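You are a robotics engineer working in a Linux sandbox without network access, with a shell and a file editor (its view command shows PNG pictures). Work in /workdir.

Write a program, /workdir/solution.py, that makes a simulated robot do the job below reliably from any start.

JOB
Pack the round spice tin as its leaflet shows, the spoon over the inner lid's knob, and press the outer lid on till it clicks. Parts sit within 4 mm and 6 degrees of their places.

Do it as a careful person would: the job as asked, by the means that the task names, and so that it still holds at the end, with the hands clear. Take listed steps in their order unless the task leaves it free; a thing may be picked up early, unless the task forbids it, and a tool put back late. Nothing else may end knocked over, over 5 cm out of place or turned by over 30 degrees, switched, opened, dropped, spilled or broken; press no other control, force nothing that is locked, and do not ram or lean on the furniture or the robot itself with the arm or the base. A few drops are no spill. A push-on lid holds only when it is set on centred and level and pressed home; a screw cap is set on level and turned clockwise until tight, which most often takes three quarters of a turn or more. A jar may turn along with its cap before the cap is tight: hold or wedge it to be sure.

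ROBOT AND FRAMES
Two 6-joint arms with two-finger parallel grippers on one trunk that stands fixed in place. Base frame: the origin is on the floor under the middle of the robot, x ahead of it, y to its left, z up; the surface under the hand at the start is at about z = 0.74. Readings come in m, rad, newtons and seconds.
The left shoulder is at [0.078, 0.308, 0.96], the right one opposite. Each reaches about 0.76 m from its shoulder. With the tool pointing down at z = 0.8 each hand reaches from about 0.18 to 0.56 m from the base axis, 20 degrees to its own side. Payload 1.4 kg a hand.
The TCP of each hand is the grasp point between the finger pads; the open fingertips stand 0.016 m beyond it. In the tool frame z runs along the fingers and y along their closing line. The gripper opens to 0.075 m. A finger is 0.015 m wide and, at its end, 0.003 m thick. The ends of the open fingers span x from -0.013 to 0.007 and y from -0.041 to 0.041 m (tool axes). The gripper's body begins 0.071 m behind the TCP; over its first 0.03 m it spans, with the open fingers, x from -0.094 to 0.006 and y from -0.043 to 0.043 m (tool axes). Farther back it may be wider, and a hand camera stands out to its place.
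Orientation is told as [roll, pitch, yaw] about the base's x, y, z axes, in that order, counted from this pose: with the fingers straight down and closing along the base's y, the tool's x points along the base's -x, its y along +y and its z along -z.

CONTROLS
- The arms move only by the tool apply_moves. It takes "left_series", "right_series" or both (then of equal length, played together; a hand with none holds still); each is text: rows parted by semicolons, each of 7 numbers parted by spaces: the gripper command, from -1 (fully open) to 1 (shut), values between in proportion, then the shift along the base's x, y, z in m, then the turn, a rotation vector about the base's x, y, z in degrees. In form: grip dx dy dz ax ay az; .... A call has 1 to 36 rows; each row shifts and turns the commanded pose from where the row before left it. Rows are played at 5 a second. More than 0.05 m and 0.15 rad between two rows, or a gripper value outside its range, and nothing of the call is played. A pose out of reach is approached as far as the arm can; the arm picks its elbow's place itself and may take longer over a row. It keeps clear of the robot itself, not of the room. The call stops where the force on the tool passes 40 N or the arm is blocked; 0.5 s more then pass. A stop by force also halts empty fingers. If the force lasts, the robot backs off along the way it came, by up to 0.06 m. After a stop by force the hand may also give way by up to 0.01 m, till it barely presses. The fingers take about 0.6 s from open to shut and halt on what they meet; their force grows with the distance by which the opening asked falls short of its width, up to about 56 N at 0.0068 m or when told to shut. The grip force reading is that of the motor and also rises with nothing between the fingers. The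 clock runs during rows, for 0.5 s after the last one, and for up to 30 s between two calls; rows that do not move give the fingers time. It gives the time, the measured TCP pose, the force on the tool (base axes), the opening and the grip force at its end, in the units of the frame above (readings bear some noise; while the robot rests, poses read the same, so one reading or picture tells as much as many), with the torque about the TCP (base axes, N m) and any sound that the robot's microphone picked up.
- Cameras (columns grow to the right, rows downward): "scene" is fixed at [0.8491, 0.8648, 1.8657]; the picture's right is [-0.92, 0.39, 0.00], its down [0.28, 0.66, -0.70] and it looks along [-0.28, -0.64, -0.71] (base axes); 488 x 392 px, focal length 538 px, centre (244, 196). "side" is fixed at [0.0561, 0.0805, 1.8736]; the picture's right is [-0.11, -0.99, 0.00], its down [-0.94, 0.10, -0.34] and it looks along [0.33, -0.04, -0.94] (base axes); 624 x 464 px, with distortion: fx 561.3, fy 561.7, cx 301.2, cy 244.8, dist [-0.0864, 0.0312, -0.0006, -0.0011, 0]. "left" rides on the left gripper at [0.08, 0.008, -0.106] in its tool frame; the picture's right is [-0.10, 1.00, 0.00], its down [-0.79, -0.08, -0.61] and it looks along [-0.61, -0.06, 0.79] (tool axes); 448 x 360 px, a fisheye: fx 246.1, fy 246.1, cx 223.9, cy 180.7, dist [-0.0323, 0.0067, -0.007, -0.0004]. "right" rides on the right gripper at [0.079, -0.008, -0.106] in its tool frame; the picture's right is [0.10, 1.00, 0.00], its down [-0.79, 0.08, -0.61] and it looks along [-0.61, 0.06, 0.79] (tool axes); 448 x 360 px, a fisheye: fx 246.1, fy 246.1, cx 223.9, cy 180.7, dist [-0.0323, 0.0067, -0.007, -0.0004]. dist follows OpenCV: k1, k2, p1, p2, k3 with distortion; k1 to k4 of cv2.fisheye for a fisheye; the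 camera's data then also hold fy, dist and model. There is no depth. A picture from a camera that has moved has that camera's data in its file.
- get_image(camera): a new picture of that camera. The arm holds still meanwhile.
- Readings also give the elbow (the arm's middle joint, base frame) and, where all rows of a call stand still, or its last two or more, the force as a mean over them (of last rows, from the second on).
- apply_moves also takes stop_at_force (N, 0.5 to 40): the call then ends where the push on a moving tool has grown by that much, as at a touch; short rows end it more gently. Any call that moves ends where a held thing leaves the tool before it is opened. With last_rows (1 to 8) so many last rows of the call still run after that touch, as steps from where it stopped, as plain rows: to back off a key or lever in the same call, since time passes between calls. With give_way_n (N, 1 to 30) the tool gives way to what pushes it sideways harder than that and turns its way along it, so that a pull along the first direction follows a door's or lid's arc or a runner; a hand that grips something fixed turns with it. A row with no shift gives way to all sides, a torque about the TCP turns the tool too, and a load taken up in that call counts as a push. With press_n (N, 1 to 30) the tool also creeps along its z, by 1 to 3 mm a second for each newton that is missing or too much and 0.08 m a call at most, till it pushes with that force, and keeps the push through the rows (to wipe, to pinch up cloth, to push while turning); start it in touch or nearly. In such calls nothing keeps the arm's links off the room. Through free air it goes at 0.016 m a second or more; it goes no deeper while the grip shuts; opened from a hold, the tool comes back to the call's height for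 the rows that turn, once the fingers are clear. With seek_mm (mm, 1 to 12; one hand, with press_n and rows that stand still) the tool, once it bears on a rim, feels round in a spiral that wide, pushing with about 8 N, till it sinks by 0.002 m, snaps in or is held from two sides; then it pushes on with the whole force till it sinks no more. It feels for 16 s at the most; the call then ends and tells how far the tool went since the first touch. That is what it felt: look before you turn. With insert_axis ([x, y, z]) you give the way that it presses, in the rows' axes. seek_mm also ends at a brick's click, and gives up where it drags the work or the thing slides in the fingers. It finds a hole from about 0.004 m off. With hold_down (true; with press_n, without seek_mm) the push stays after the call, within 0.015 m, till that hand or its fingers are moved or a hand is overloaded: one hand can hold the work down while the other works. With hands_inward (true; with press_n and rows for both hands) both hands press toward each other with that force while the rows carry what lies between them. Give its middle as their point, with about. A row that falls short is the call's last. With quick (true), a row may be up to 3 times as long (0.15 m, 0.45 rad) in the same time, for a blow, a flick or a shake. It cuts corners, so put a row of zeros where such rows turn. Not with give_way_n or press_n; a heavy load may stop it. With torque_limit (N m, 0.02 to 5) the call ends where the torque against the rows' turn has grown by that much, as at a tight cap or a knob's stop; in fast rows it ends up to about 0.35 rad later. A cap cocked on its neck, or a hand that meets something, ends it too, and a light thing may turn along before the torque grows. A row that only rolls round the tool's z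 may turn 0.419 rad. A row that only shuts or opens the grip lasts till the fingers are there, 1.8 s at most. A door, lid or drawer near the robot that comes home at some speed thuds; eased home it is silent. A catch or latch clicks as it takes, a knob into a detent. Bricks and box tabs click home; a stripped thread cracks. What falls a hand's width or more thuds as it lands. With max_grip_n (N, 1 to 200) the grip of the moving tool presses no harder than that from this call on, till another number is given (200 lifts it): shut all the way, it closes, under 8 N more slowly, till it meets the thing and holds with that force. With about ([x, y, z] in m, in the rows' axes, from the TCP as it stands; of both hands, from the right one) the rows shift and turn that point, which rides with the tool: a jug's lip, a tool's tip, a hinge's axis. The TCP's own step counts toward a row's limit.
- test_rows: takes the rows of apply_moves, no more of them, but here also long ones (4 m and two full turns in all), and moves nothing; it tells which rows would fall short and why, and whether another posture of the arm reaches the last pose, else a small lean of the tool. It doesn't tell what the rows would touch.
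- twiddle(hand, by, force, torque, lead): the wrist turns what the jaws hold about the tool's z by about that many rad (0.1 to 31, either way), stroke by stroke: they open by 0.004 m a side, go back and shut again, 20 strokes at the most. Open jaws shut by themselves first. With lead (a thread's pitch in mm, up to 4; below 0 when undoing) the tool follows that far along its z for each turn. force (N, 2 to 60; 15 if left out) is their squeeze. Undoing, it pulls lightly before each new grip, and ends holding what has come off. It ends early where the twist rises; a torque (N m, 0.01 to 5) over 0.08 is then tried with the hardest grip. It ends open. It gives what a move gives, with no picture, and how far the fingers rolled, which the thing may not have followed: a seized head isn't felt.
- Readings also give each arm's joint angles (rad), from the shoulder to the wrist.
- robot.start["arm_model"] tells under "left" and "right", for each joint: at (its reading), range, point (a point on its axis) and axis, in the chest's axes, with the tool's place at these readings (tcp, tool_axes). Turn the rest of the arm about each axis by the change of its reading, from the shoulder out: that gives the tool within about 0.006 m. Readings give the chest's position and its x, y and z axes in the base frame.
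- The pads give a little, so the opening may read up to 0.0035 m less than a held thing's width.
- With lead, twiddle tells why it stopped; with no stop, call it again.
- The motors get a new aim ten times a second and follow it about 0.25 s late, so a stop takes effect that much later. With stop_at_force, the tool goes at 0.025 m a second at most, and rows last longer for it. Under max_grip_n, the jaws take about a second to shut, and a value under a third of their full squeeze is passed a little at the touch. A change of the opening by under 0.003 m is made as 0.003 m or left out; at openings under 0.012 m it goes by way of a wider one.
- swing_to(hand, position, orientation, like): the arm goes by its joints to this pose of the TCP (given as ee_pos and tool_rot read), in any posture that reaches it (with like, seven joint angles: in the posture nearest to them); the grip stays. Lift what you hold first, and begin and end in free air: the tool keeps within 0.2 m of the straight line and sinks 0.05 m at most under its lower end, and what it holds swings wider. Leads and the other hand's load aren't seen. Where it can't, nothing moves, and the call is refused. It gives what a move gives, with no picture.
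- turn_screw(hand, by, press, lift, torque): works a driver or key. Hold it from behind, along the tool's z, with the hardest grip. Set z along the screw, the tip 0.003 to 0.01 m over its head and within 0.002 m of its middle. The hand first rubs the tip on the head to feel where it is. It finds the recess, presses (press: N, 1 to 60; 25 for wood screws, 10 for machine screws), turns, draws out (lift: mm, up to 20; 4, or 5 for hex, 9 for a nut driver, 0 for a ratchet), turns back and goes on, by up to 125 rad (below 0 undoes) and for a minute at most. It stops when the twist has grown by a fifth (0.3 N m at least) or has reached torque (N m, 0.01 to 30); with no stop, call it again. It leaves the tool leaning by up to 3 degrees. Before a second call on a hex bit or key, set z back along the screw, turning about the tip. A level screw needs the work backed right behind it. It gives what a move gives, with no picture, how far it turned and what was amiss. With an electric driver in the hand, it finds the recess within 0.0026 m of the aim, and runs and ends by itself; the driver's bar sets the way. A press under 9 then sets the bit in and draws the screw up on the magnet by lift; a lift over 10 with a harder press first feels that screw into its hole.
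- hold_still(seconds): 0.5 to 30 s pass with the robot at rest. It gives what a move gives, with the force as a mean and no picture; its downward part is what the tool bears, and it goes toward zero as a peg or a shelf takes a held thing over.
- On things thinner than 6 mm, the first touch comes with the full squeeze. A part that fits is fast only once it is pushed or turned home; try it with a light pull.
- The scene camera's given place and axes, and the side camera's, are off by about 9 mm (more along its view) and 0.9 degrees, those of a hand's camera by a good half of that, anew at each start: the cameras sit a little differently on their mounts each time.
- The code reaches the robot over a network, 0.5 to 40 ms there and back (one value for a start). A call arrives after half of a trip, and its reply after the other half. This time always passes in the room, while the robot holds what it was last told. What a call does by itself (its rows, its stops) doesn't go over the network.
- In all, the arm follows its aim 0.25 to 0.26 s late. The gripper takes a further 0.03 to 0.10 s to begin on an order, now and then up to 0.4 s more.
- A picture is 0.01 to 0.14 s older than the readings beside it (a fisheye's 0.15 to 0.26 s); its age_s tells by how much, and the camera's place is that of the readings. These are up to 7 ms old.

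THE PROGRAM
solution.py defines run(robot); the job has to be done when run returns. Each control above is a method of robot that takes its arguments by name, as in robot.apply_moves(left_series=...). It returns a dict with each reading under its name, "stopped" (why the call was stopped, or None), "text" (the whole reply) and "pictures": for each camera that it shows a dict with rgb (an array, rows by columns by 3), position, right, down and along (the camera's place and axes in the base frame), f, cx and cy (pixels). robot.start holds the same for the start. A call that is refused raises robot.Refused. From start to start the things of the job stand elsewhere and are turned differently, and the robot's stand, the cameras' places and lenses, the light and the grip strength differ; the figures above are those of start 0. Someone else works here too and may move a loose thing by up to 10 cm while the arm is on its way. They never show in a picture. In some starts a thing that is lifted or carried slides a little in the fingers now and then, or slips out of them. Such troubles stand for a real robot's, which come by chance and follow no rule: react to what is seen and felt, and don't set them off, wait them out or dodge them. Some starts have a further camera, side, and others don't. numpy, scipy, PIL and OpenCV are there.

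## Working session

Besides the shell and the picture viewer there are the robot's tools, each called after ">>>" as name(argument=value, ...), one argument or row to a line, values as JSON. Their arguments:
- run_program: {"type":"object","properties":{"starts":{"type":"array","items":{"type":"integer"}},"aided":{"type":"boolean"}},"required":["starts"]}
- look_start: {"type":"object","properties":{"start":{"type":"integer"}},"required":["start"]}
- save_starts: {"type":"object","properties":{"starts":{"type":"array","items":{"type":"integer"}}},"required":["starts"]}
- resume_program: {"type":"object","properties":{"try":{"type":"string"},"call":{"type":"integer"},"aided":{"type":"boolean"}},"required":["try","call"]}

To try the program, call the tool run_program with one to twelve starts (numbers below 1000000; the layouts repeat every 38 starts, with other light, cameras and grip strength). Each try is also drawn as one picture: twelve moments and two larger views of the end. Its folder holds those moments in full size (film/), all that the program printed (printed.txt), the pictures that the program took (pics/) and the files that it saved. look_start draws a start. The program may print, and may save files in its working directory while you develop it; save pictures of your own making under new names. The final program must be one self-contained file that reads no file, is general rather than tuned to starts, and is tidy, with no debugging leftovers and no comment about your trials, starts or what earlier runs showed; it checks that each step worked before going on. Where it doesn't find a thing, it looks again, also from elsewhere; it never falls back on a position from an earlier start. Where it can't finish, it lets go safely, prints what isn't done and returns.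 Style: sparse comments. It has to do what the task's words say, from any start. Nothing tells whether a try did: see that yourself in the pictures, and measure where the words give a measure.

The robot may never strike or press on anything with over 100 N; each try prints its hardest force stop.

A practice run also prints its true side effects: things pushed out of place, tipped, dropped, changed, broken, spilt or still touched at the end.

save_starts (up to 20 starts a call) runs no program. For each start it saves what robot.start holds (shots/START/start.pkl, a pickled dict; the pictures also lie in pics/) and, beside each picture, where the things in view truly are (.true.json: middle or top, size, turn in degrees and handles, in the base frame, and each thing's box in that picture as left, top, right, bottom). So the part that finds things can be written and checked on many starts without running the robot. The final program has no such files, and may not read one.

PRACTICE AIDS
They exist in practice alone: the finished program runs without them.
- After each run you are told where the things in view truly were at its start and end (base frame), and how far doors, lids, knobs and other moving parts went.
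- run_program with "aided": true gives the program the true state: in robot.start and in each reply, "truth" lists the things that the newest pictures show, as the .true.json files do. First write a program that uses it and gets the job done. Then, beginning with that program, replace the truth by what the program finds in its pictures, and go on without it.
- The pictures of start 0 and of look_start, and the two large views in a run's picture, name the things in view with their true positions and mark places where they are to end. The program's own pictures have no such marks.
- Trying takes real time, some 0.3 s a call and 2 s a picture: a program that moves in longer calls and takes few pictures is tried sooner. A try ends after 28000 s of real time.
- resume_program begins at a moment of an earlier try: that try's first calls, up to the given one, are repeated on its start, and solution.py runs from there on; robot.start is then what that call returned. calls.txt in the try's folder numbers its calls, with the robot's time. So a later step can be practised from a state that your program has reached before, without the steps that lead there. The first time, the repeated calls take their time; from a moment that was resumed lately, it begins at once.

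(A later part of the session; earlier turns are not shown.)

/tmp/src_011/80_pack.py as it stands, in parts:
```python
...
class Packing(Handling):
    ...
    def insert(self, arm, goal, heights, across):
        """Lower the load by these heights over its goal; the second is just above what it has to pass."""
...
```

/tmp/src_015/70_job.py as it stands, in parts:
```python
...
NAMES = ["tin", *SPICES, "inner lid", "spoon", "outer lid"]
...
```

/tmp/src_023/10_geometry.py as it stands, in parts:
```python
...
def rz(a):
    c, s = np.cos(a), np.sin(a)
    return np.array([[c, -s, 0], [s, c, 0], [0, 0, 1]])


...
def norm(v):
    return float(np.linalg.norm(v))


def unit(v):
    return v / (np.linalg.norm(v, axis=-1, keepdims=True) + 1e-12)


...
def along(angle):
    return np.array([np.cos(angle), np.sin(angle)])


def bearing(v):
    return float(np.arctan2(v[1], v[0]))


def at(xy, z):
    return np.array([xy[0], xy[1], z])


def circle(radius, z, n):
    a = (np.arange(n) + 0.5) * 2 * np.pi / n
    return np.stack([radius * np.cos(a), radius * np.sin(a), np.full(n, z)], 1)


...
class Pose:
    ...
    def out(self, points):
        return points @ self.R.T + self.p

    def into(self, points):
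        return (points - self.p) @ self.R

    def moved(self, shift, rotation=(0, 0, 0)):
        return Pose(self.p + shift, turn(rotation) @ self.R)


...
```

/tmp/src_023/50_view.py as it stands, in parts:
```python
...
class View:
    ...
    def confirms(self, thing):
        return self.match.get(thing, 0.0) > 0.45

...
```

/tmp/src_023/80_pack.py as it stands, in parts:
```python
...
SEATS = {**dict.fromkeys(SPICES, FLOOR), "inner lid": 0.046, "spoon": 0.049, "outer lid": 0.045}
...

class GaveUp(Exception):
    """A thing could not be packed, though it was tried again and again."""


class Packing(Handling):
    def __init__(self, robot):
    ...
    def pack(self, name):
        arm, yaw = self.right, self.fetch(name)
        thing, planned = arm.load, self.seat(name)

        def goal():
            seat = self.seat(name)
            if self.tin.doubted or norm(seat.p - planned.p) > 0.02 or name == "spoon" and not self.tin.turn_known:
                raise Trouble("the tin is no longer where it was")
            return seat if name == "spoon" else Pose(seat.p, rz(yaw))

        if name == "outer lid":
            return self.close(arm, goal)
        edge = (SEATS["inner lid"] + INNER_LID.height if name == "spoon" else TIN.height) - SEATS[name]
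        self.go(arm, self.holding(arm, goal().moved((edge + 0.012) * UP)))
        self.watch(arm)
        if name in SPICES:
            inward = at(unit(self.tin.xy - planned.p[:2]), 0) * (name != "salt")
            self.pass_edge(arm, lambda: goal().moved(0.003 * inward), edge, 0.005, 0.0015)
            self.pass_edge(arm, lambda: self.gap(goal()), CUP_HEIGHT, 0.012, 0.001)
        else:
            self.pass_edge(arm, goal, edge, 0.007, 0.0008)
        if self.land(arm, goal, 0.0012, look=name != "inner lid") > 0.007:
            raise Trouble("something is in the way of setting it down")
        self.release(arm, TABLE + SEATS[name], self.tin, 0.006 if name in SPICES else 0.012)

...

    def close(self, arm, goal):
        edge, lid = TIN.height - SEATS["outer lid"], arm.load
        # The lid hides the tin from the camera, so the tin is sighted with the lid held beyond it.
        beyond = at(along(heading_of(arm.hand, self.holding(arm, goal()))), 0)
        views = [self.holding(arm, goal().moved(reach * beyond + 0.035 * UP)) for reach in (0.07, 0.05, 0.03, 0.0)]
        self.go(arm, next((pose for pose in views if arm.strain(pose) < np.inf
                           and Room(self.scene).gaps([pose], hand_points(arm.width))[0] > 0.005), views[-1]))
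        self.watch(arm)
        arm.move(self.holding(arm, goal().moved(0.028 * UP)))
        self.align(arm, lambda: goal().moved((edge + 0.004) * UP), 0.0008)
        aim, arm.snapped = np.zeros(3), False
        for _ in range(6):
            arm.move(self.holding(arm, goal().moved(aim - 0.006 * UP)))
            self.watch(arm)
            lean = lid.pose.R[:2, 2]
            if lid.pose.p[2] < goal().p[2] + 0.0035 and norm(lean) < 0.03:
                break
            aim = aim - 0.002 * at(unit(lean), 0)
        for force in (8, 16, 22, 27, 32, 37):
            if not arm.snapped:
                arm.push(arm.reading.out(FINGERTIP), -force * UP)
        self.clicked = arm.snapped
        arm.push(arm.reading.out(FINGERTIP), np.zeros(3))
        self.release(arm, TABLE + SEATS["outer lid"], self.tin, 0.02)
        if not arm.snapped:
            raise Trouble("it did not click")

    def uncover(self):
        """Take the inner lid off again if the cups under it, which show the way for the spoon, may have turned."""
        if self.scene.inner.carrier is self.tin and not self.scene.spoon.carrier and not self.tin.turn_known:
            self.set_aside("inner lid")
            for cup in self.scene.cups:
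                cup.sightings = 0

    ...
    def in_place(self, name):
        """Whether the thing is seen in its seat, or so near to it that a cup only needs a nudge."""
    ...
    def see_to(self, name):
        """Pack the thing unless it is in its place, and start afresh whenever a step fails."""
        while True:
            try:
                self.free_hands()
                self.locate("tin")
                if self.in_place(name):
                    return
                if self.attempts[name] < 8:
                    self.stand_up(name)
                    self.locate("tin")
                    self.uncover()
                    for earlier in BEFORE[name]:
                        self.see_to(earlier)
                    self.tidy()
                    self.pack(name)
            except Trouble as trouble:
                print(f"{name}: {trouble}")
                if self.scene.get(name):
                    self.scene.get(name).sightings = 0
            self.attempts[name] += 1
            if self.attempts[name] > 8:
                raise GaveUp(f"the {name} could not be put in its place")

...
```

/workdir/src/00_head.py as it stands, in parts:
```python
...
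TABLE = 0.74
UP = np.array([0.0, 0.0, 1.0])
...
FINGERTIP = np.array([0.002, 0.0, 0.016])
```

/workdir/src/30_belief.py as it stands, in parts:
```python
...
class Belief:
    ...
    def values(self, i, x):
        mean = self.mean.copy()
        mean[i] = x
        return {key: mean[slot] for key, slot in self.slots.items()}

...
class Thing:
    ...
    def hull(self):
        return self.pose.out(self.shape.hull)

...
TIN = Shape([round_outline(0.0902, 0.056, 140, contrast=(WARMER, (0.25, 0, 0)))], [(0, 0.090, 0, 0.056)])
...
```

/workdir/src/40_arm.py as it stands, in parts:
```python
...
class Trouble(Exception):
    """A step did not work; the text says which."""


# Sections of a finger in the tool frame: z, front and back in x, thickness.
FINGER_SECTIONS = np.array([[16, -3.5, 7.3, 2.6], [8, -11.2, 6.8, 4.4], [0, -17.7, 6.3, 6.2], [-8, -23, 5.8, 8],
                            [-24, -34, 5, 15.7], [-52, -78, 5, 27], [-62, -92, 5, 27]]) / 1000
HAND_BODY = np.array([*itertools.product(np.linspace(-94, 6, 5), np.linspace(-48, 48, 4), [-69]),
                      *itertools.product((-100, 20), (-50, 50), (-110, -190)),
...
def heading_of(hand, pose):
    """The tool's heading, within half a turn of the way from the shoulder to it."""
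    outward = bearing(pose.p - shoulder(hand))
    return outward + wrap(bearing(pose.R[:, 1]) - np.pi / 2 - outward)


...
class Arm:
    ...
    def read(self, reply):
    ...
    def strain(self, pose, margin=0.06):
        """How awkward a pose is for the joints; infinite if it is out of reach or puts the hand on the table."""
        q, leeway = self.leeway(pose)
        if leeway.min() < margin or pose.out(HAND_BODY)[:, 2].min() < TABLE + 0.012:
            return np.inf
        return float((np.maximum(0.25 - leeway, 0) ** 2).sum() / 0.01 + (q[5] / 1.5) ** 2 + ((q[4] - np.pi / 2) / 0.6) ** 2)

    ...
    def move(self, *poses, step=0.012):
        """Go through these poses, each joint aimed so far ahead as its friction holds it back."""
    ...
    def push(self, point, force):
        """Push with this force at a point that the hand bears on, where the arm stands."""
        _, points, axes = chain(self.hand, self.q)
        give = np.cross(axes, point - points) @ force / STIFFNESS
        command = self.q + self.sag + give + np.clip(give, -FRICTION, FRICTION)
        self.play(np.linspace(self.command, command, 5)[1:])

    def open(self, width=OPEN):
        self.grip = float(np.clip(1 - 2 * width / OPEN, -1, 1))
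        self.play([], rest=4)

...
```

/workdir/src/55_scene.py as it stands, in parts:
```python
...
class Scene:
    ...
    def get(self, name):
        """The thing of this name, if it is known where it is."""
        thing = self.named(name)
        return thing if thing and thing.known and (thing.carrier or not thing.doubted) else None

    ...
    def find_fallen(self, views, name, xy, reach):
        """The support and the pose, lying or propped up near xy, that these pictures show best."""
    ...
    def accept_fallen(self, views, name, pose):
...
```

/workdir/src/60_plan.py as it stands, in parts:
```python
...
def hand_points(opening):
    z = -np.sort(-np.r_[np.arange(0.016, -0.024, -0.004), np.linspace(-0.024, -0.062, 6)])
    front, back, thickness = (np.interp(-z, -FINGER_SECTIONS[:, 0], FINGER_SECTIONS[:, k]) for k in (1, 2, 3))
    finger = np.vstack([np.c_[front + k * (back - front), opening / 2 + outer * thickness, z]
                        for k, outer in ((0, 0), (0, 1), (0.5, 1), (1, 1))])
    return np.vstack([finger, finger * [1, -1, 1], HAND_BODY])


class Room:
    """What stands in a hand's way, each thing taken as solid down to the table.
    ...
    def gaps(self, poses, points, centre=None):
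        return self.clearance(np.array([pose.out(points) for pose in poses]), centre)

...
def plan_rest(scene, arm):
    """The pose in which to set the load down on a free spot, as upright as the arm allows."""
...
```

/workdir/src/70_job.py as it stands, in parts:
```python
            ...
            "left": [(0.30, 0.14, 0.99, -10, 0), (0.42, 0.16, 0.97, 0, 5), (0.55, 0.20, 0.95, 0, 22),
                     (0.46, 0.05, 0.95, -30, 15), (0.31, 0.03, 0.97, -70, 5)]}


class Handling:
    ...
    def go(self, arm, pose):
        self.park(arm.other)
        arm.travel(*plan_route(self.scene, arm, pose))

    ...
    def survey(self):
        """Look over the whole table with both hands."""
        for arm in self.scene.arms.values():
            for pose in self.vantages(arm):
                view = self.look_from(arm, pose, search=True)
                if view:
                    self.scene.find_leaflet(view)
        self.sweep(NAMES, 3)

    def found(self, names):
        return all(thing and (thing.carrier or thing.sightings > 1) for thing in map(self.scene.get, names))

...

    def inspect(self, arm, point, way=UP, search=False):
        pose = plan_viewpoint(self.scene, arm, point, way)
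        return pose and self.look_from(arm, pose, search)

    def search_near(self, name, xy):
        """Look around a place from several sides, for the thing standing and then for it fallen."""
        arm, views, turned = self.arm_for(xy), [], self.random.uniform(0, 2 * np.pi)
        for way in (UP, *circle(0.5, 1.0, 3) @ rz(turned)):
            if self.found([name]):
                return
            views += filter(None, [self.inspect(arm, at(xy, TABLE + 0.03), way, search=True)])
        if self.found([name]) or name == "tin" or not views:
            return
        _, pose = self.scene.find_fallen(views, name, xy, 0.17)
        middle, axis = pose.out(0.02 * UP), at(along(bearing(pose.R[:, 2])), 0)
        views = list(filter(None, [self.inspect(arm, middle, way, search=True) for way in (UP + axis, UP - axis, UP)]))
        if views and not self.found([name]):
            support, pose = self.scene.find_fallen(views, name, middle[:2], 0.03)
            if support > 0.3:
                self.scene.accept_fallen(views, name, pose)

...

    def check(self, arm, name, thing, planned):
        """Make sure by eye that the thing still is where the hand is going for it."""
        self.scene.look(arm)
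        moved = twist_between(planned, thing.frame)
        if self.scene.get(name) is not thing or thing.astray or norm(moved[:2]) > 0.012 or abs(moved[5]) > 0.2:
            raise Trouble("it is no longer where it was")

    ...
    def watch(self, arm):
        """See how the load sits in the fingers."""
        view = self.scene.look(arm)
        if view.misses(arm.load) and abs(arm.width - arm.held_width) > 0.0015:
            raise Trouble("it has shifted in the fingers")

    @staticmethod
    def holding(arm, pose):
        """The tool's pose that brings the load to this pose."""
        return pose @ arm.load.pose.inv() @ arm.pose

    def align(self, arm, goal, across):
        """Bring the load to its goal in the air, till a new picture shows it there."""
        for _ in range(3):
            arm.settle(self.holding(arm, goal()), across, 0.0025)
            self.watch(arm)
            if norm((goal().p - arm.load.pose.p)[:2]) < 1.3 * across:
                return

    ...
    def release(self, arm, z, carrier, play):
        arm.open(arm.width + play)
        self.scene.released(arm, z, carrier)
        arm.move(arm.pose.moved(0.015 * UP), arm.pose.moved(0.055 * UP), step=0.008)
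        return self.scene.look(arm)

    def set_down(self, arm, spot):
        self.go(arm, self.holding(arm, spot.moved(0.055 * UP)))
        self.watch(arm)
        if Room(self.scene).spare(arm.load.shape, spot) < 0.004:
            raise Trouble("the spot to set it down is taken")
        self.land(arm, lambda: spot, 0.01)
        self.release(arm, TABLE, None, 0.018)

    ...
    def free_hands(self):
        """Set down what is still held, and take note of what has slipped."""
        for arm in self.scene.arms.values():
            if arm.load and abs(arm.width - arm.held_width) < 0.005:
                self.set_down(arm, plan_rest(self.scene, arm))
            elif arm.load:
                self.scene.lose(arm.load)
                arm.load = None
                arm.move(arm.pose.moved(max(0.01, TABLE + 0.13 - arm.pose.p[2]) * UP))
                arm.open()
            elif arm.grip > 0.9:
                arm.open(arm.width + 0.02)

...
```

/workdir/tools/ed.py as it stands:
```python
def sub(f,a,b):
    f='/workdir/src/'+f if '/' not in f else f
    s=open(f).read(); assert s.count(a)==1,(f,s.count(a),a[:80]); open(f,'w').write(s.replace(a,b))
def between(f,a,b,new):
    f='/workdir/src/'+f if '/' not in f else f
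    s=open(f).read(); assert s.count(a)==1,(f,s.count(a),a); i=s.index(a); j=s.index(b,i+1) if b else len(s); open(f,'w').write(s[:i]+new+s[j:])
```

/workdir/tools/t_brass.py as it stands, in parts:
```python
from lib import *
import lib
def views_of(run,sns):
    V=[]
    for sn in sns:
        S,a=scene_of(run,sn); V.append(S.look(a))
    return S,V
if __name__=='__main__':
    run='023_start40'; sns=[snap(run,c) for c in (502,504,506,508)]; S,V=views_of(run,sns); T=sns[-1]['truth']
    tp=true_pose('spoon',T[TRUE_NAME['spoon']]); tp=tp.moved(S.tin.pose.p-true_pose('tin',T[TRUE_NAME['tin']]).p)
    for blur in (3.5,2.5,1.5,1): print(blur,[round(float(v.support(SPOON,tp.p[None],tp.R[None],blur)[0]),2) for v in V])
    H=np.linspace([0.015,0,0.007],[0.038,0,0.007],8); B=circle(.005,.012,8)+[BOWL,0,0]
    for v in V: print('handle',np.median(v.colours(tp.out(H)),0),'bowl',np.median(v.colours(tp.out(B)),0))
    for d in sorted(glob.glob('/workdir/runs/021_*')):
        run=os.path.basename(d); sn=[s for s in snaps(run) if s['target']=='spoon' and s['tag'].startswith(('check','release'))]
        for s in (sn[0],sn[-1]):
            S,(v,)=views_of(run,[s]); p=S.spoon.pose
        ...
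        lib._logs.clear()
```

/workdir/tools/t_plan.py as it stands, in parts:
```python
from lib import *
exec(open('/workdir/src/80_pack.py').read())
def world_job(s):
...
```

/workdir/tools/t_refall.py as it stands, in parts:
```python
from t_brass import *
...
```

```bash
cd /workdir/tools; export OMP_NUM_THREADS=1 OPENBLAS_NUM_THREADS=1; C=salt,fenugreek,chilli,turmeric,pepper,coriander,cumin; python3 t_refall.py '02[0-3]*' $C 8 > /tmp/a.txt & python3 t_refall.py '01[67]*' $C 4 > /tmp/b.txt; wait; cut -c1-135 /tmp/a.txt /tmp/b.txt
```

```text
020_start27 pepper 195 n4 0.47 tilt 86 err [ 0.   -0.41  2.24] true tilt 87 17s | was 0.45 tilt 85 dir 147 err[ -0.2  -0.3   2.6] true 
020_start27 pepper 201 n3 0.52 tilt 88 err [ 0.1  -0.99  1.41] true tilt 87 6s | was 0.50 tilt 89 dir 147 err[  0.6  -1.0   1.2] true t
023_start38 turmeric 193 n4 0.43 tilt 85 err [ 0.07  0.95 -0.08] true tilt 87 17s | was 0.41 tilt 86 dir 163 err[ -0.4  -0.1   0.7] tru
023_start38 turmeric 200 n3 0.43 tilt 79 err [-2.13  1.06  1.64] true tilt 87 6s | was 0.42 tilt 77 dir 162 err[ -2.3   1.1   1.9] true
023_start40 coriander 257 n4 0.57 tilt 3 err [ 0.44 -1.01  1.15] true tilt 0 17s | was 0.55 tilt 3 dir 142 err[ -0.9  -0.6   0.1] true 
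023_start40 coriander 263 n3 0.55 tilt 4 err [-1.31  0.6   0.45] true tilt 0 6s | was 0.53 tilt 3 dir -163 err[  0.2  -0.1  -0.2] true 
023_start43 coriander 197 n4 0.53 tilt 5 err [-0.02 -0.4  -0.16] true tilt 0 15s | was 0.52 tilt 5 dir 109 err[  0.1  -0.5  -0.8] true 
023_start43 coriander 203 n3 0.56 tilt 5 err [-0.27  0.32  0.06] true tilt 0 5s | was 0.54 tilt 5 dir -47 err[ -0.0  -0.2   1.0] true t
023_start44 pepper 193 n4 0.53 tilt 4 err [-1.94  0.27 -0.83] true tilt 0 15s | was 0.52 tilt 4 dir 19 err[ -1.1   0.5   0.7] true til
023_start44 pepper 199 n3 0.54 tilt 2 err [-0.37  0.87 -0.81] true tilt 0 5s | was 0.51 tilt 4 dir 18 err[ -1.0   0.9  -1.9] true til
023_start45 coriander 278 n4 0.55 tilt 31 err [ 0.17  0.42 -0.16] true tilt 31 14s | was 0.51 tilt 32 dir -2 err[ -1.2   1.5  -0.0] tru
023_start45 coriander 285 n3 0.57 tilt 31 err [0.09 0.49 0.31] true tilt 31 5s | was 0.55 tilt 31 dir 2 err[ -0.3   0.3  -0.3] true til
023_start48 coriander 266 n4 0.31 tilt 90 err [-1.98 -1.08  0.56] true tilt 87 14s | was 0.28 tilt 109 dir 130 err[-157.4 -243.1   5.7]
023_start48 coriander 273 n3 0.35 tilt 94 err [0.5  0.58 2.28] true tilt 87 5s | was 0.24 tilt 72 dir 116 err[-130.6 -224.7   6.3] true
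023_start48 coriander 325 n4 0.44 tilt 99 err [-0.84 -0.82  3.71] true tilt 87 14s | was 0.27 tilt 9 dir 49 err[-249.1 -251.0  30.1] tr
023_start48 coriander 331 n3 0.25 tilt 92 err [-3.63  1.78  1.45] true tilt 87 5s | was 0.26 tilt 14 dir 63 err[-252.7 -251.7  32.1] tr
023_start48 coriander 385 n4 0.34 tilt 92 err [-1.51 -0.93  1.93] true tilt 87 14s | was 0.26 tilt 110 dir 108 err[-129.0 -227.8   6.4]
023_start48 coriander 391 n3 0.26 tilt 47 err [ 18.1  -41.64   8.07] true tilt 87 6s | was 0.25 tilt 76 dir 106 err[-121.5 -223.7   6.0
023_start48 coriander 444 n4 0.29 tilt 91 err [-2.62 -1.92  1.81] true tilt 87 15s | was 0.29 tilt 21 dir 104 err[-151.9 -302.6  36.6] 
023_start48 coriander 463 n4 0.45 tilt 89 err [-1.88 -0.64  0.95] true tilt 87 15s | was 0.43 tilt 89 dir 37 err[ -1.6  -1.4   0.9] tru
016_start18 coriander 69 n4 0.46 tilt 86 err [-1.   -0.    1.59] true tilt 87 18s | was 0.45 tilt 86 dir -5 err[ -1.2   0.2   1.8] true
016_start18 coriander 76 n3 0.46 tilt 93 err [1.03 0.27 1.92] true tilt 87 6s | was 0.43 tilt 93 dir 177 err[  1.1  -0.2   2.1] true t
016_start18 coriander 104 n4 0.41 tilt 174 err [ 0.09 -4.38 -8.74] true tilt 171 17s | was 0.32 tilt 1 dir 114 err[ -1.2  -5.7 -11.0] t
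016_start18 coriander 110 n3 0.43 tilt 175 err [ 0.7  -4.96 -9.47] true tilt 171 6s | was 0.29 tilt 2 dir 109 err[  1.2  -4.8 -10.6] tr
016_start19 pepper 58 n4 0.48 tilt 94 err [-1.98  0.12  2.16] true tilt 87 16s | was 0.47 tilt 86 dir -152 err[ -0.3   1.6   2.3] true 
016_start19 pepper 65 n3 0.53 tilt 86 err [-0.37  1.01  1.94] true tilt 87 5s | was 0.54 tilt 85 dir -151 err[ -0.4   1.5   2.4] true 
016_start19 cumin 104 n4 0.44 tilt 87 err [ 0.67 -0.18  1.27] true tilt 87 14s | was 0.44 tilt 85 dir 136 err[ -0.1  -0.7   1.9] true t
016_start19 cumin 110 n3 0.48 tilt 86 err [ 0.84 -0.1   1.46] true tilt 87 5s | was 0.47 tilt 94 dir -45 err[ -1.2   1.8   1.6] true t
016_start20 chilli 84 n4 0.46 tilt 87 err [ 0.89 -1.39  1.9 ] true tilt 87 14s | was 0.45 tilt 93 dir -79 err[  0.8   0.7   2.7] true t
016_start20 chilli 90 n3 0.53 tilt 89 err [ 0.76 -1.98  1.09] true tilt 87 5s | was 0.53 tilt 91 dir 98 err[  1.2  -2.3   1.2] true ti
016_start20 chilli 183 n4 0.49 tilt 85 err [-0.4  -0.56  0.91] true tilt 86 15s | was 0.47 tilt 86 dir 126 err[ -0.1  -0.4   0.0] true 
016_start20 chilli 189 n3 0.47 tilt 85 err [-0.47 -0.55  1.32] true tilt 86 5s | was 0.46 tilt 85 dir 123 err[ -0.1  -0.1   0.8] true t
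016_start3 pepper 62 n4 0.48 tilt 86 err [-0.01 -0.66  2.35] true tilt 87 14s | was 0.47 tilt 94 dir -156 err[  2.1   0.4   2.1] true 
016_start3 pepper 68 n3 0.52 tilt 95 err [2.01 0.36 2.34] true tilt 87 5s | was 0.53 tilt 89 dir 24 err[ -1.2  -0.7   1.2] true ti
016_start3 fenugreek 175 n4 0.49 tilt 94 err [-2.55  0.57  0.45] true tilt 87 15s | was 0.48 tilt 89 dir -172 err[  0.4   0.4   0.6] tr
016_start3 fenugreek 181 n3 0.47 tilt 88 err [-0.14  0.16  0.42] true tilt 87 6s | was 0.46 tilt 88 dir -172 err[  0.5   0.6  -0.2] tru
016_start6 turmeric 184 n4 0.47 tilt 86 err [-0.41 -0.51  0.56] true tilt 87 15s | was 0.46 tilt 86 dir 142 err[ -0.1  -0.8   2.5] true
016_start6 turmeric 190 n3 0.45 tilt 82 err [-1.05  0.84  0.07] true tilt 87 6s | was 0.45 tilt 97 dir -37 err[ -2.6   1.8   0.6] true 
016_start7 pepper 49 n4 0.51 tilt 87 err [-0.84  0.41  1.31] true tilt 87 15s | was 0.49 tilt 86 dir -42 err[ -0.5   0.7   1.6] true t
016_start7 pepper 55 n3 0.53 tilt 87 err [-0.94  0.3   1.27] true tilt 87 6s | was 0.53 tilt 89 dir -40 err[ -0.4   1.1   0.8] true t
016_start7 salt 96 n4 0.47 tilt 93 err [-1.14 -0.22  1.74] true tilt 87 15s | was 0.47 tilt 92 dir 17 err[ -0.8  -0.8   1.7] true ti
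016_start7 salt 102 n3 0.52 tilt 87 err [ 0.43 -0.11  2.25] true tilt 87 6s | was 0.53 tilt 87 dir -162 err[  0.4   0.7   1.5] true 
017_start1 salt 38 n4 0.44 tilt 8 err [-3.19 -0.56  1.57] true tilt 0 15s | was 0.39 tilt 8 dir 0 err[ -2.2  -0.7   6.7] true tilt
017_start1 salt 44 n3 0.46 tilt 2 err [ 1.   -1.67  1.31] true tilt 0 6s | was 0.46 tilt 3 dir 86 err[  0.1  -1.7   1.6] true til
017_start1 cumin 324 n4 0.52 tilt 5 err [-0.86  0.36 -1.45] true tilt 0 15s | was 0.49 tilt 3 dir 175 err[ -0.0  -0.2   0.2] true ti
017_start1 cumin 330 n3 0.53 tilt 4 err [-1.14  0.59  1.15] true tilt 0 6s | was 0.52 tilt 2 dir -93 err[ -1.1   0.1   1.7] true ti
017_start24 chilli 142 n4 0.43 tilt 86 err [1.   0.39 0.22] true tilt 87 16s | was 0.43 tilt 85 dir 14 err[  1.4   0.9  -0.5] true ti
017_start24 chilli 148 n3 0.45 tilt 99 err [4.94 1.3  1.2 ] true tilt 87 6s | was 0.43 tilt 100 dir -168 err[  5.6   1.5   0.9] true
017_start29 turmeric 178 n4 0.59 tilt 6 err [ 0.69 -1.14 -2.01] true tilt 0 15s | was 0.57 tilt 6 dir -76 err[  0.4  -1.0  -0.2] true t
017_start29 turmeric 184 n3 0.62 tilt 1 err [-0.26 -0.71  0.36] true tilt 0 6s | was 0.61 tilt 2 dir 52 err[ -0.4  -1.2   0.9] true til
017_start33 coriander 233 n4 0.59 tilt 1 err [-0.7  -0.19  0.19] true tilt 0 16s | was 0.57 tilt 2 dir -101 err[ -0.0   0.1  -0.2] true
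017_start33 coriander 239 n3 0.58 tilt 2 err [-0.3  -0.27  0.29] true tilt 0 6s | was 0.56 tilt 2 dir -13 err[ -0.4   0.9  -0.3] true t
```

```bash
cd /workdir; cat > /tmp/e3.py <<'E'
import sys; sys.path.insert(0,'/workdir/tools')
from ed import *
sub('80_pack.py','''class GaveUp(Exception):
    """A thing could not be packed, though it was tried again and again."""


''','')
sub('40_arm.py','''    """A step did not work; the text says which."""

''','''    """A step did not work; the text says which."""


class GaveUp(Exception):
    """The job cannot be finished, though it was tried again and again."""

''')
sub('70_job.py','''(0.31, 0.03, 0.97, -70, 5)]}
''','''(0.31, 0.03, 0.97, -70, 5)]}
SEARCH_PLACES = np.array(list(itertools.product((0.28, 0.48, 0.68), (-0.36, -0.16, 0.04, 0.24))))
''')
sub('70_job.py','''        self.sweep(NAMES, 3)
''','''        self.sweep()
''')
between('70_job.py','    def found(self','    def inspect(self','''    def found(self, *names):
        return all(thing and (thing.carrier or thing.sightings > 1) for thing in map(self.scene.get, names))

    def arm_for(self, xy):
        return self.scene.arms["right" if xy[1] < 0.06 else "left"]

    def sweep(self):
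        """Look at the table part by part from near, and again at what was only glimpsed, till all is found."""
        for y, x in list(itertools.product((0.24, 0.10, -0.08, -0.24, -0.40), (0.69, 0.54, 0.39, 0.25))) * 3:
            for name in NAMES:
                thing = self.scene.get(name)
                if thing and not self.found(name):
                    self.inspect(self.arm_for(thing.xy), thing.hull.mean(0), search=True)
            if self.found(*NAMES):
                return
            xy = [x, y] + self.random.uniform(-0.03, 0.03, 2)
            self.inspect(self.arm_for(xy), at(xy, TABLE + 0.03), search=True)
        raise GaveUp("not found: " + ", ".join(name for name in NAMES if not self.found(name)))

''')
between('70_job.py','    def search_near(self','    def check(self','''    def search_near(self, name, xy, least=0.39):
        """Look around a place from several sides, for the thing standing and then, with so much support, fallen."""
        views = []
        for way in (UP, *circle(0.5, 1.0, 3) @ rz(self.random.uniform(0, 2 * np.pi))):
            if self.found(name):
                return
            glimpsed = self.scene.get(name)
            point = at(glimpsed.xy if glimpsed else xy, TABLE + 0.03)
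            views += filter(None, [self.inspect(self.arm_for(point), point, way, search=True)])
        if self.found(name) or name == "tin" or not views:
            return
        _, pose = self.scene.find_fallen(views, name, xy, 0.17)
        middle, axis = pose.out(0.02 * UP), at(along(bearing(pose.R[:, 2])), 0)
        views = [self.inspect(self.arm_for(middle), middle, way, search=True) for way in (UP + axis, UP - axis, UP)]
        views = list(filter(None, views))
        if views and not self.found(name):
            support, pose = self.scene.find_fallen(views, name, middle[:2], 0.04)
            if support > least:
                self.scene.accept_fallen(views, name, pose)

    def locate(self, name):
        """The thing of this name; if it is not where it was, look around there and then farther and farther off."""
        last = self.scene.last_places[name]
        places = [last, *sorted(SEARCH_PLACES, key=lambda xy: norm(xy - last))]
        for least, xy in itertools.product((0.39, 0.36, 0.33), places):
            self.search_near(name, xy, least)
            if self.found(name):
                return self.scene.get(name)
        raise GaveUp(f"the {name} is not found")

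''')
sub('70_job.py','''            raise Trouble("it has shifted in the fingers")
''','''            raise Trouble("it has shifted in the fingers")
        return view
''')
sub('70_job.py','''        """Set down what is still held, and take note of what has slipped."""
        for arm in self.scene.arms.values():
            if arm.load and abs(arm.width - arm.held_width) < 0.005:
                self.set_down(arm, plan_rest(self.scene, arm))
''','''        """Set down what is still held, so that the tin can be seen anew, and take note of what has slipped."""
        for arm in self.scene.arms.values():
            if arm.load and abs(arm.width - arm.held_width) < 0.005:
                self.set_down(arm, plan_rest(self.scene, arm))
                self.tin.sightings = 0
''')
sub('80_pack.py','''        if name == "outer lid":
            return self.close(arm, goal)
''','''        if name.endswith("lid"):
            self.sight_tin(arm, goal)
        if name == "outer lid":
            return self.close(arm, goal)
''')
between('80_pack.py','    def close(self','    def uncover(self','''    def sight_tin(self, arm, goal):
        """A lid hides the tin from the camera, so the tin is sighted with the lid held beyond or beside it."""
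        heading, matches = heading_of(arm.hand, self.holding(arm, goal())), []
        points = np.vstack([hand_points(arm.width), arm.pose.into(arm.load.hull)])
        for reach, way in ((0.07, 0.0), (0.05, 0.0), (0.1, 1.3), (0.1, -1.3), (0.03, 0.0)):
            pose = self.holding(arm, goal().moved(at(reach * along(heading + way), 0.035)))
            if arm.strain(pose) < np.inf and Room(self.scene).gaps([pose], points)[0] > 0.005:
                self.go(arm, pose)
                view = self.watch(arm)
                if view.confirms(self.tin):
                    return
                if self.tin in view.match:
                    matches.append(view.match[self.tin])
        if max(matches, default=1.0) < 0.2:
            raise Trouble("the tin is no longer where it was")

    def close(self, arm, goal):
        """Set the outer lid on level, and press harder and harder till it clicks."""
        edge, lid, aim, arm.snapped = TIN.height - SEATS["outer lid"], arm.load, np.zeros(3), False
        self.go(arm, self.holding(arm, goal().moved(0.028 * UP)))
        self.align(arm, lambda: goal().moved((edge + 0.004) * UP), 0.0008)
        for _ in range(6):
            arm.move(self.holding(arm, goal().moved(aim - 0.006 * UP)))
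            self.watch(arm)
            lean = lid.pose.R[:2, 2]
            if arm.snapped or lid.pose.p[2] < goal().p[2] + 0.0035 and norm(lean) < 0.03:
                break
            aim = aim - 0.002 * at(unit(lean), 0)
        if not arm.snapped and lid.pose.p[2] > goal().p[2] + 0.006:
            raise Trouble("it does not go over the tin's rim")
        for force in (8, 16, 22, 27, 32, 37):
            if not arm.snapped:
                arm.push(arm.reading.out(FINGERTIP), -force * UP)
        arm.push(arm.reading.out(FINGERTIP), np.zeros(3))
        if not arm.snapped:
            raise Trouble("it did not click")
        self.release(arm, TABLE + SEATS["outer lid"], self.tin, 0.02)

''')
sub('80_pack.py','''                self.free_hands()
                self.locate("tin")
                if self.in_place(name):''','''                self.free_hands()
                self.search_near("tin", self.tin.xy)
                if self.in_place(name):''')
E
python3 /tmp/e3.py; grep -n 'clicked\|snapped\|found(\[' src/*.py
```

```text
src/40_arm.py:60:        self.mount, self.other, self.stopped, self.snapped = camera_mount(hand), None, None, False
src/40_arm.py:92:        self.snapped |= "snap" in reply["text"] or "click" in reply["text"]
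src/80_pack.py:16:        self.clicked, self.attempts = False, collections.Counter()
src/80_pack.py:112:        edge, lid, aim, arm.snapped = TIN.height - SEATS["outer lid"], arm.load, np.zeros(3), False
src/80_pack.py:119:            if arm.snapped or lid.pose.p[2] < goal().p[2] + 0.0035 and norm(lean) < 0.03:
src/80_pack.py:122:        if not arm.snapped and lid.pose.p[2] > goal().p[2] + 0.006:
src/80_pack.py:125:            if not arm.snapped:
src/80_pack.py:128:        if not arm.snapped:
src/80_pack.py:151:            return self.clicked
src/80_pack.py:203:        return [name for name in NAMES[1:] if name == "outer lid" and not self.clicked
src/90_run.py:10:    print("Not packed: " + ", ".join(left) if left else "The tin is packed and its lid has clicked.")
```

```bash
cd /workdir; cat runs/0[12]*/trace.txt | grep -o "heard[^']*'" | sort | uniq -c; cat runs/0[12]*/trace.txt | grep '!!' | sed 's/^ *[0-9]* //; s/[0-9]\+/N/g' | cut -c1-140 | sort | uniq -c | sort -rn | head -20
```

```text
     43 heard: snap'
      1 heard: thud'
    517 !! None ['head pan, tilt: [-N.N, N.N]']
     42 !! None ['heard: snap']
     39 !! None ['stops so far: N']
     27 !! stopped in row N (right hand): the held thing left the tool; the commanded pose is now the measured one ['stopped in row N (right hand): 
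     18 !! stopped in row N (left hand): the held thing left the tool; the commanded pose is now the measured one ['stopped in row N (left hand): th
      4 !! stopped in row N (right hand): the arm was blocked; the commanded pose is now the measured one ['the right forearm leant on something, up
      3 !! None ['the right forearm leant on something, up to N N', 'stops so far: N']
      1 !! stopped in row N (right hand): the force on the tool passed its limit at N N (the readings are from after the stop); the commanded pose i
      1 !! stopped in row N (right hand): the arm was blocked; the commanded pose is now the measured one ['stopped in row N (right hand): the arm w
      1 !! None ['heard: thud']
      1 !! None ['heard: snap', 'stops so far: N']
```

```bash
cd /workdir; grep -l 'forearm leant' runs/*/trace.txt; grep -h 'forearm leant' runs/*/trace.txt | cut -c1-250; cat > /tmp/e4.py <<'E'
import sys; sys.path.insert(0,'/workdir/tools')
from ed import *
sub('80_pack.py','''        self.clicked, self.attempts = False, collections.Counter()
''','''        self.attempts = collections.Counter()

    @property
    def clicked(self):
        return any(arm.snapped for arm in self.scene.arms.values())

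    def free_hands(self):
        if self.clicked and self.right.load:
            self.release(self.right, TABLE + SEATS["outer lid"], self.tin, 0.02)
        super().free_hands()
''')
sub('80_pack.py','edge, lid, aim, arm.snapped = TIN.height - SEATS["outer lid"], arm.load, np.zeros(3), False','edge, lid, aim = TIN.height - SEATS["outer lid"], arm.load, np.zeros(3)')
s=open('/workdir/src/80_pack.py').read()
s=s.replace('if arm.snapped or','if self.clicked or').replace('if not arm.snapped','if not self.clicked')
s=s.replace('''            raise Trouble("it did not click")
        self.release(arm, TABLE + SEATS["outer lid"], self.tin, 0.02)
''','''            raise Trouble("it did not click")
''')
open('/workdir/src/80_pack.py','w').write(s)
E
python3 /tmp/e4.py; sed -n '/def in_place/,$p' src/80_pack.py
```

```text
runs/014_start1/trace.txt
335 !! stopped in row 19 (right hand): the arm was blocked; the commanded pose is now the measured one ['the right forearm leant on something, up to 11 N', 'stops so far: 1', 'stopped in row 19 (right hand): the arm was blocked; the commanded pose is
337 !! stopped in row 5 (right hand): the arm was blocked; the commanded pose is now the measured one ['the right forearm leant on something, up to 14 N', 'stops so far: 2', 'stopped in row 5 (right hand): the arm was blocked; the commanded pose is n
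339 !! stopped in row 4 (right hand): the arm was blocked; the commanded pose is now the measured one ['the right forearm leant on something, up to 10 N', 'stops so far: 3', 'stopped in row 4 (right hand): the arm was blocked; the commanded pose is n
340 !! stopped in row 4 (right hand): the arm was blocked; the commanded pose is now the measured one ['the right forearm leant on something, up to 11 N', 'stops so far: 4', 'stopped in row 4 (right hand): the arm was blocked; the commanded pose is n
341 !! None ['the right forearm leant on something, up to 6 N', 'stops so far: 4']
342 !! None ['the right forearm leant on something, up to 4 N', 'stops so far: 4']
343 !! None ['the right forearm leant on something, up to 5 N', 'stops so far: 4']
    def in_place(self, name):
        """Whether the thing is seen in its seat, or so near to it that a cup only needs a nudge."""
        if name == "outer lid":
            return self.clicked
        if self.scene.get(name) and self.scene.get(name).carrier:
            self.confirm(self.scene.get(name))
        thing = self.locate(name)
        miss, limit = twist_between(thing.frame, self.seat(name)), 0.01 if name in SPICES else 0.004
        if norm(miss[:2]) > limit or abs(miss[2]) > 0.004 or norm(miss[3:]) > 0.06:
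            return False
        if not thing.carrier:
            seated = Pose(at(thing.xy, TABLE + SEATS[name]), rz(bearing(thing.pose.R[:, 0])))
            thing.put(seated, slack(0.002, 0.0004, 0.003), self.tin)
        return True

    def see_to(self, name):
        """Pack the thing unless it is in its place, and start afresh whenever a step fails."""
        while True:
            try:
                self.free_hands()
                self.search_near("tin", self.tin.xy)
                if self.in_place(name):
                    return
                if self.attempts[name] < 8:
                    self.stand_up(name)
                    self.locate("tin")
                    self.uncover()
                    for earlier in BEFORE[name]:
                        self.see_to(earlier)
                    self.tidy()
                    self.pack(name)
            except Trouble as trouble:
                print(f"{name}: {trouble}")
                if self.scene.get(name):
                    self.scene.get(name).sightings = 0
            self.attempts[name] += 1
            if self.attempts[name] > 8:
                raise GaveUp(f"the {name} could not be put in its place")

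    def run(self):
        for arm in self.scene.arms.values():
            self.calibrate(arm)
        self.survey()
        for name in NAMES[1:]:
            self.see_to(name)

    def withdraw(self):
        """Leave both hands empty and clear of the things."""
        for step in (self.free_hands, self.free_hands, *[lambda a=arm: self.park(a) for arm in self.scene.arms.values()]):
            try:
                step()
            except Trouble as trouble:
                print(f"On withdrawing: {trouble}")

    def left_to_do(self):
        return [name for name in NAMES[1:] if name == "outer lid" and not self.clicked
                or not (self.scene.get(name) and self.scene.get(name).carrier is self.tin)]
```

```bash
cd /workdir; python3 - <<'E'
import sys; sys.path.insert(0,'/workdir/tools')
from ed import *
sub('80_pack.py','''            raise Trouble("it did not click")
''','''            raise Trouble("it did not click")
        self.free_hands()
''')
E
cd tools; export OMP_NUM_THREADS=1 OPENBLAS_NUM_THREADS=1; python3 t_plan.py $(seq 0 18) > /tmp/a.txt & python3 t_plan.py $(seq 19 37) > /tmp/b.txt; wait; cut -c1-200 /tmp/a.txt /tmp/b.txt; cd ..; python3 tools/build.py exp/dbg.py exp/mix.py
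```

```text
0 13s 37 sal:20/1 fen:L25/6 8/2 chi:L14/6 0/2 tur:14/3 pep:L0/7 14/3 cor:L8/7 20/3 cum:25/11 inn:8/1 spo:14/6 out:25/3 
1 13s 31 sal:20/1 fen:L29/7 8/2 chi:L20/6 0/2 tur:0/3 pep:14/4 cor:20/3 cum:L8/10 0/7 inn:8/1 spo:L8/11 0/4 out:25/3 
2 15s 30 sal:L0/4 14/1 fen:8/2 chi:L8/6 0/2 tur:0/3 pep:14/4 cor:L14/6 14/3 cum:L8/11 14/8 inn:8/2 spo:R0/13 8/5 out:8/0 
3 17s 65 sal:25/2 fen:L14/14 35/10 chi:L8/6 14/2 tur:14/4 pep:35/9 cor:35/7 cum:L8/17 35/14 inn:25/3 spo:L0/15 29/10 out:29/3 
4 12s 35 sal:20/1 fen:L14/6 8/2 chi:0/3 tur:20/5 pep:29/6 cor:L20/6 14/3 cum:L8/11 0/7 inn:8/1 spo:R-20/18 0/5 out:14/1 
5 15s 32 sal:20/1 fen:20/5 chi:L14/6 0/2 tur:0/3 pep:14/3 cor:14/3 cum:L8/10 0/7 inn:8/1 spo:R0/11 0/4 out:25/2 
6 11s 40 sal:25/2 fen:L8/6 8/2 chi:L20/6 14/2 tur:0/3 pep:14/3 cor:35/7 cum:20/9 inn:8/1 spo:8/10 out:R45/7 8/1 
7 16s 38 sal:L8/4 14/1 fen:L20/6 8/2 chi:L20/7 14/3 tur:14/3 pep:25/5 cor:L25/7 25/4 cum:L8/12 20/9 inn:14/1 spo:14/7 out:25/2 
8 17s 45 sal:25/2 fen:L40/12 8/4 chi:L14/7 20/3 tur:14/3 pep:35/10 cor:L29/8 14/3 cum:L8/11 14/8 inn:8/1 spo:L0/11 20/6 out:29/4 
9 15s 43 sal:25/3 fen:L8/9 25/6 chi:L35/10 25/5 tur:14/3 pep:L25/8 14/4 cor:L45/10 20/4 cum:20/9 inn:8/1 spo:14/7 out:25/3 
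10 15s 31 sal:25/2 fen:L14/6 8/2 chi:L8/6 14/2 tur:0/3 pep:L25/8 14/4 cor:L8/6 14/3 cum:14/8 inn:8/1 spo:L0/11 8/4 out:R40/6 8/0 
11 14s 36 sal:L8/3 8/0 fen:25/5 chi:L20/6 0/2 tur:14/3 pep:14/4 cor:L29/7 14/3 cum:L8/11 8/7 inn:8/2 spo:14/9 out:8/1 
12 16s 55 sal:L14/5 20/1 fen:L35/13 -10/8 chi:L14/6 14/2 tur:14/3 pep:35/8 cor:29/6 cum:29/13 inn:20/3 spo:L8/14 25/8 out:25/2 
13 19s 30 sal:L8/4 8/0 fen:L14/6 8/2 chi:L14/5 0/2 tur:L8/7 0/3 pep:L8/7 14/4 cor:L56/12 14/3 cum:L40/13 8/7 inn:8/1 spo:L8/9 14/5 out:20/1 
14 17s 31 sal:8/0 fen:L25/6 8/2 chi:L25/7 0/2 tur:14/3 pep:20/4 cor:L29/8 20/3 cum:L8/11 14/8 inn:8/1 spo:L8/9 8/5 out:14/1 
15 14s 42 sal:14/0 fen:L8/6 8/3 chi:L50/11 14/3 tur:20/5 pep:L8/8 20/4 cor:L14/7 25/4 cum:25/12 inn:14/2 spo:20/8 out:20/2 
16 18s 37 sal:L8/4 8/0 fen:25/6 chi:L8/6 0/2 tur:14/3 pep:14/4 cor:L14/6 14/3 cum:L8/11 8/8 inn:8/1 spo:L0/11 8/4 out:35/5 
17 15s 37 sal:L8/4 14/0 fen:L40/9 8/2 chi:L40/8 0/2 tur:14/3 pep:29/7 cor:L14/7 25/4 cum:L8/13 20/10 inn:14/1 spo:R35/19 14/6 out:25/2 
18 18s 32 sal:29/3 fen:8/3 chi:L8/5 0/2 tur:L20/7 14/3 pep:14/4 cor:L50/10 14/3 cum:L8/11 14/8 inn:8/1 spo:L8/9 8/4 out:R50/8 8/0 
19 15s 32 sal:20/2 fen:8/2 chi:14/2 tur:L14/6 14/3 pep:14/4 cor:29/5 cum:L8/11 8/7 inn:8/1 spo:R0/12 0/4 out:20/2 
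20 15s 34 sal:L8/4 8/0 fen:14/4 chi:L20/6 14/2 tur:0/3 pep:0/5 cor:29/5 cum:8/8 inn:0/2 spo:R8/11 8/4 out:8/1 
21 14s 45 sal:L45/8 14/0 fen:L25/8 8/3 chi:L8/6 14/2 tur:14/3 pep:L8/7 20/4 cor:25/4 cum:29/15 inn:14/1 spo:14/11 out:R45/8 20/1 
22 15s 38 sal:29/3 fen:R29/7 8/2 chi:14/2 tur:14/3 pep:29/7 cor:L25/7 20/3 cum:L8/12 20/9 inn:8/1 spo:L14/11 14/6 out:14/1 
23 19s 42 sal:L8/4 14/1 fen:L29/9 14/4 chi:L25/7 14/3 tur:14/3 pep:L8/9 20/5 cor:29/5 cum:25/12 inn:14/2 spo:R0/12 20/6 out:20/1 
24 14s 29 sal:8/0 fen:L29/7 8/2 chi:L8/6 0/2 tur:L29/8 0/3 pep:20/5 cor:L0/7 14/3 cum:L8/10 0/7 inn:8/1 spo:14/5 out:8/0 
25 19s 36 sal:L8/4 14/0 fen:L29/7 8/2 chi:L8/5 0/2 tur:0/3 pep:20/4 cor:L29/8 25/4 cum:L8/13 20/10 inn:14/1 spo:L14/11 14/6 out:29/3 
26 16s 32 sal:14/0 fen:L40/8 8/2 chi:25/5 tur:L8/6 14/3 pep:L25/7 14/3 cor:L56/12 20/3 cum:L8/11 14/8 inn:8/1 spo:8/5 out:14/1 
27 14s 37 sal:8/0 fen:20/4 chi:L8/6 14/2 tur:14/3 pep:(blind)L0/7 14/3 cor:29/5 cum:L8/10 0/7 inn:8/2 spo:0/9 out:14/1 
28 12s 33 sal:0/1 fen:8/2 chi:L8/5 0/2 tur:(blind)0/4 pep:14/4 cor:29/5 cum:14/9 inn:8/1 spo:R8/10 0/4 out:14/1 
29 19s 51 sal:L25/6 20/1 fen:L35/11 14/5 chi:25/6 tur:L14/7 14/3 pep:25/6 cor:L8/8 29/5 cum:29/13 inn:20/2 spo:L8/12 20/8 out:20/1 
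30 16s 53 sal:L25/5 20/1 fen:-10/7 chi:20/3 tur:14/3 pep:29/7 cor:L40/10 29/5 cum:L8/16 29/13 inn:20/2 spo:R0/13 25/8 out:29/3 
31 13s 40 sal:29/4 fen:8/2 chi:L14/5 0/2 tur:20/4 pep:L8/7 14/4 cor:L8/7 25/4 cum:20/10 inn:14/1 spo:14/8 out:R40/6 14/1 
32 11s 33 sal:8/0 fen:8/2 chi:L20/6 0/2 tur:0/3 pep:14/3 cor:29/4 cum:L20/11 8/7 inn:8/1 spo:0/7 out:20/2 
33 14s 35 sal:20/1 fen:L14/6 8/3 chi:L-20/8 14/2 tur:(blind)0/4 pep:0/6 cor:25/4 cum:L8/11 0/7 inn:0/3 spo:L8/8 0/4 out:8/0 
34 14s 37 sal:25/2 fen:20/5 chi:L14/6 0/3 tur:0/3 pep:14/3 cor:14/4 cum:L8/11 14/8 inn:8/1 spo:L-20/13 8/4 out:25/2 
35 15s 64 sal:L20/6 25/2 fen:29/9 chi:14/2 tur:L8/7 14/4 pep:35/8 cor:35/7 cum:L45/20 35/14 inn:25/3 spo:29/12 out:25/3 
36 15s 36 sal:L8/4 8/1 fen:20/5 chi:L20/6 0/3 tur:0/3 pep:L14/8 14/4 cor:20/4 cum:8/8 inn:8/1 spo:R0/11 0/5 out:25/3 
37 14s 42 sal:29/5 fen:25/6 chi:L25/6 0/3 tur:14/4 pep:14/4 cor:L56/13 20/3 cum:L56/18 14/8 inn:8/1 spo:8/5 out:25/3 
```

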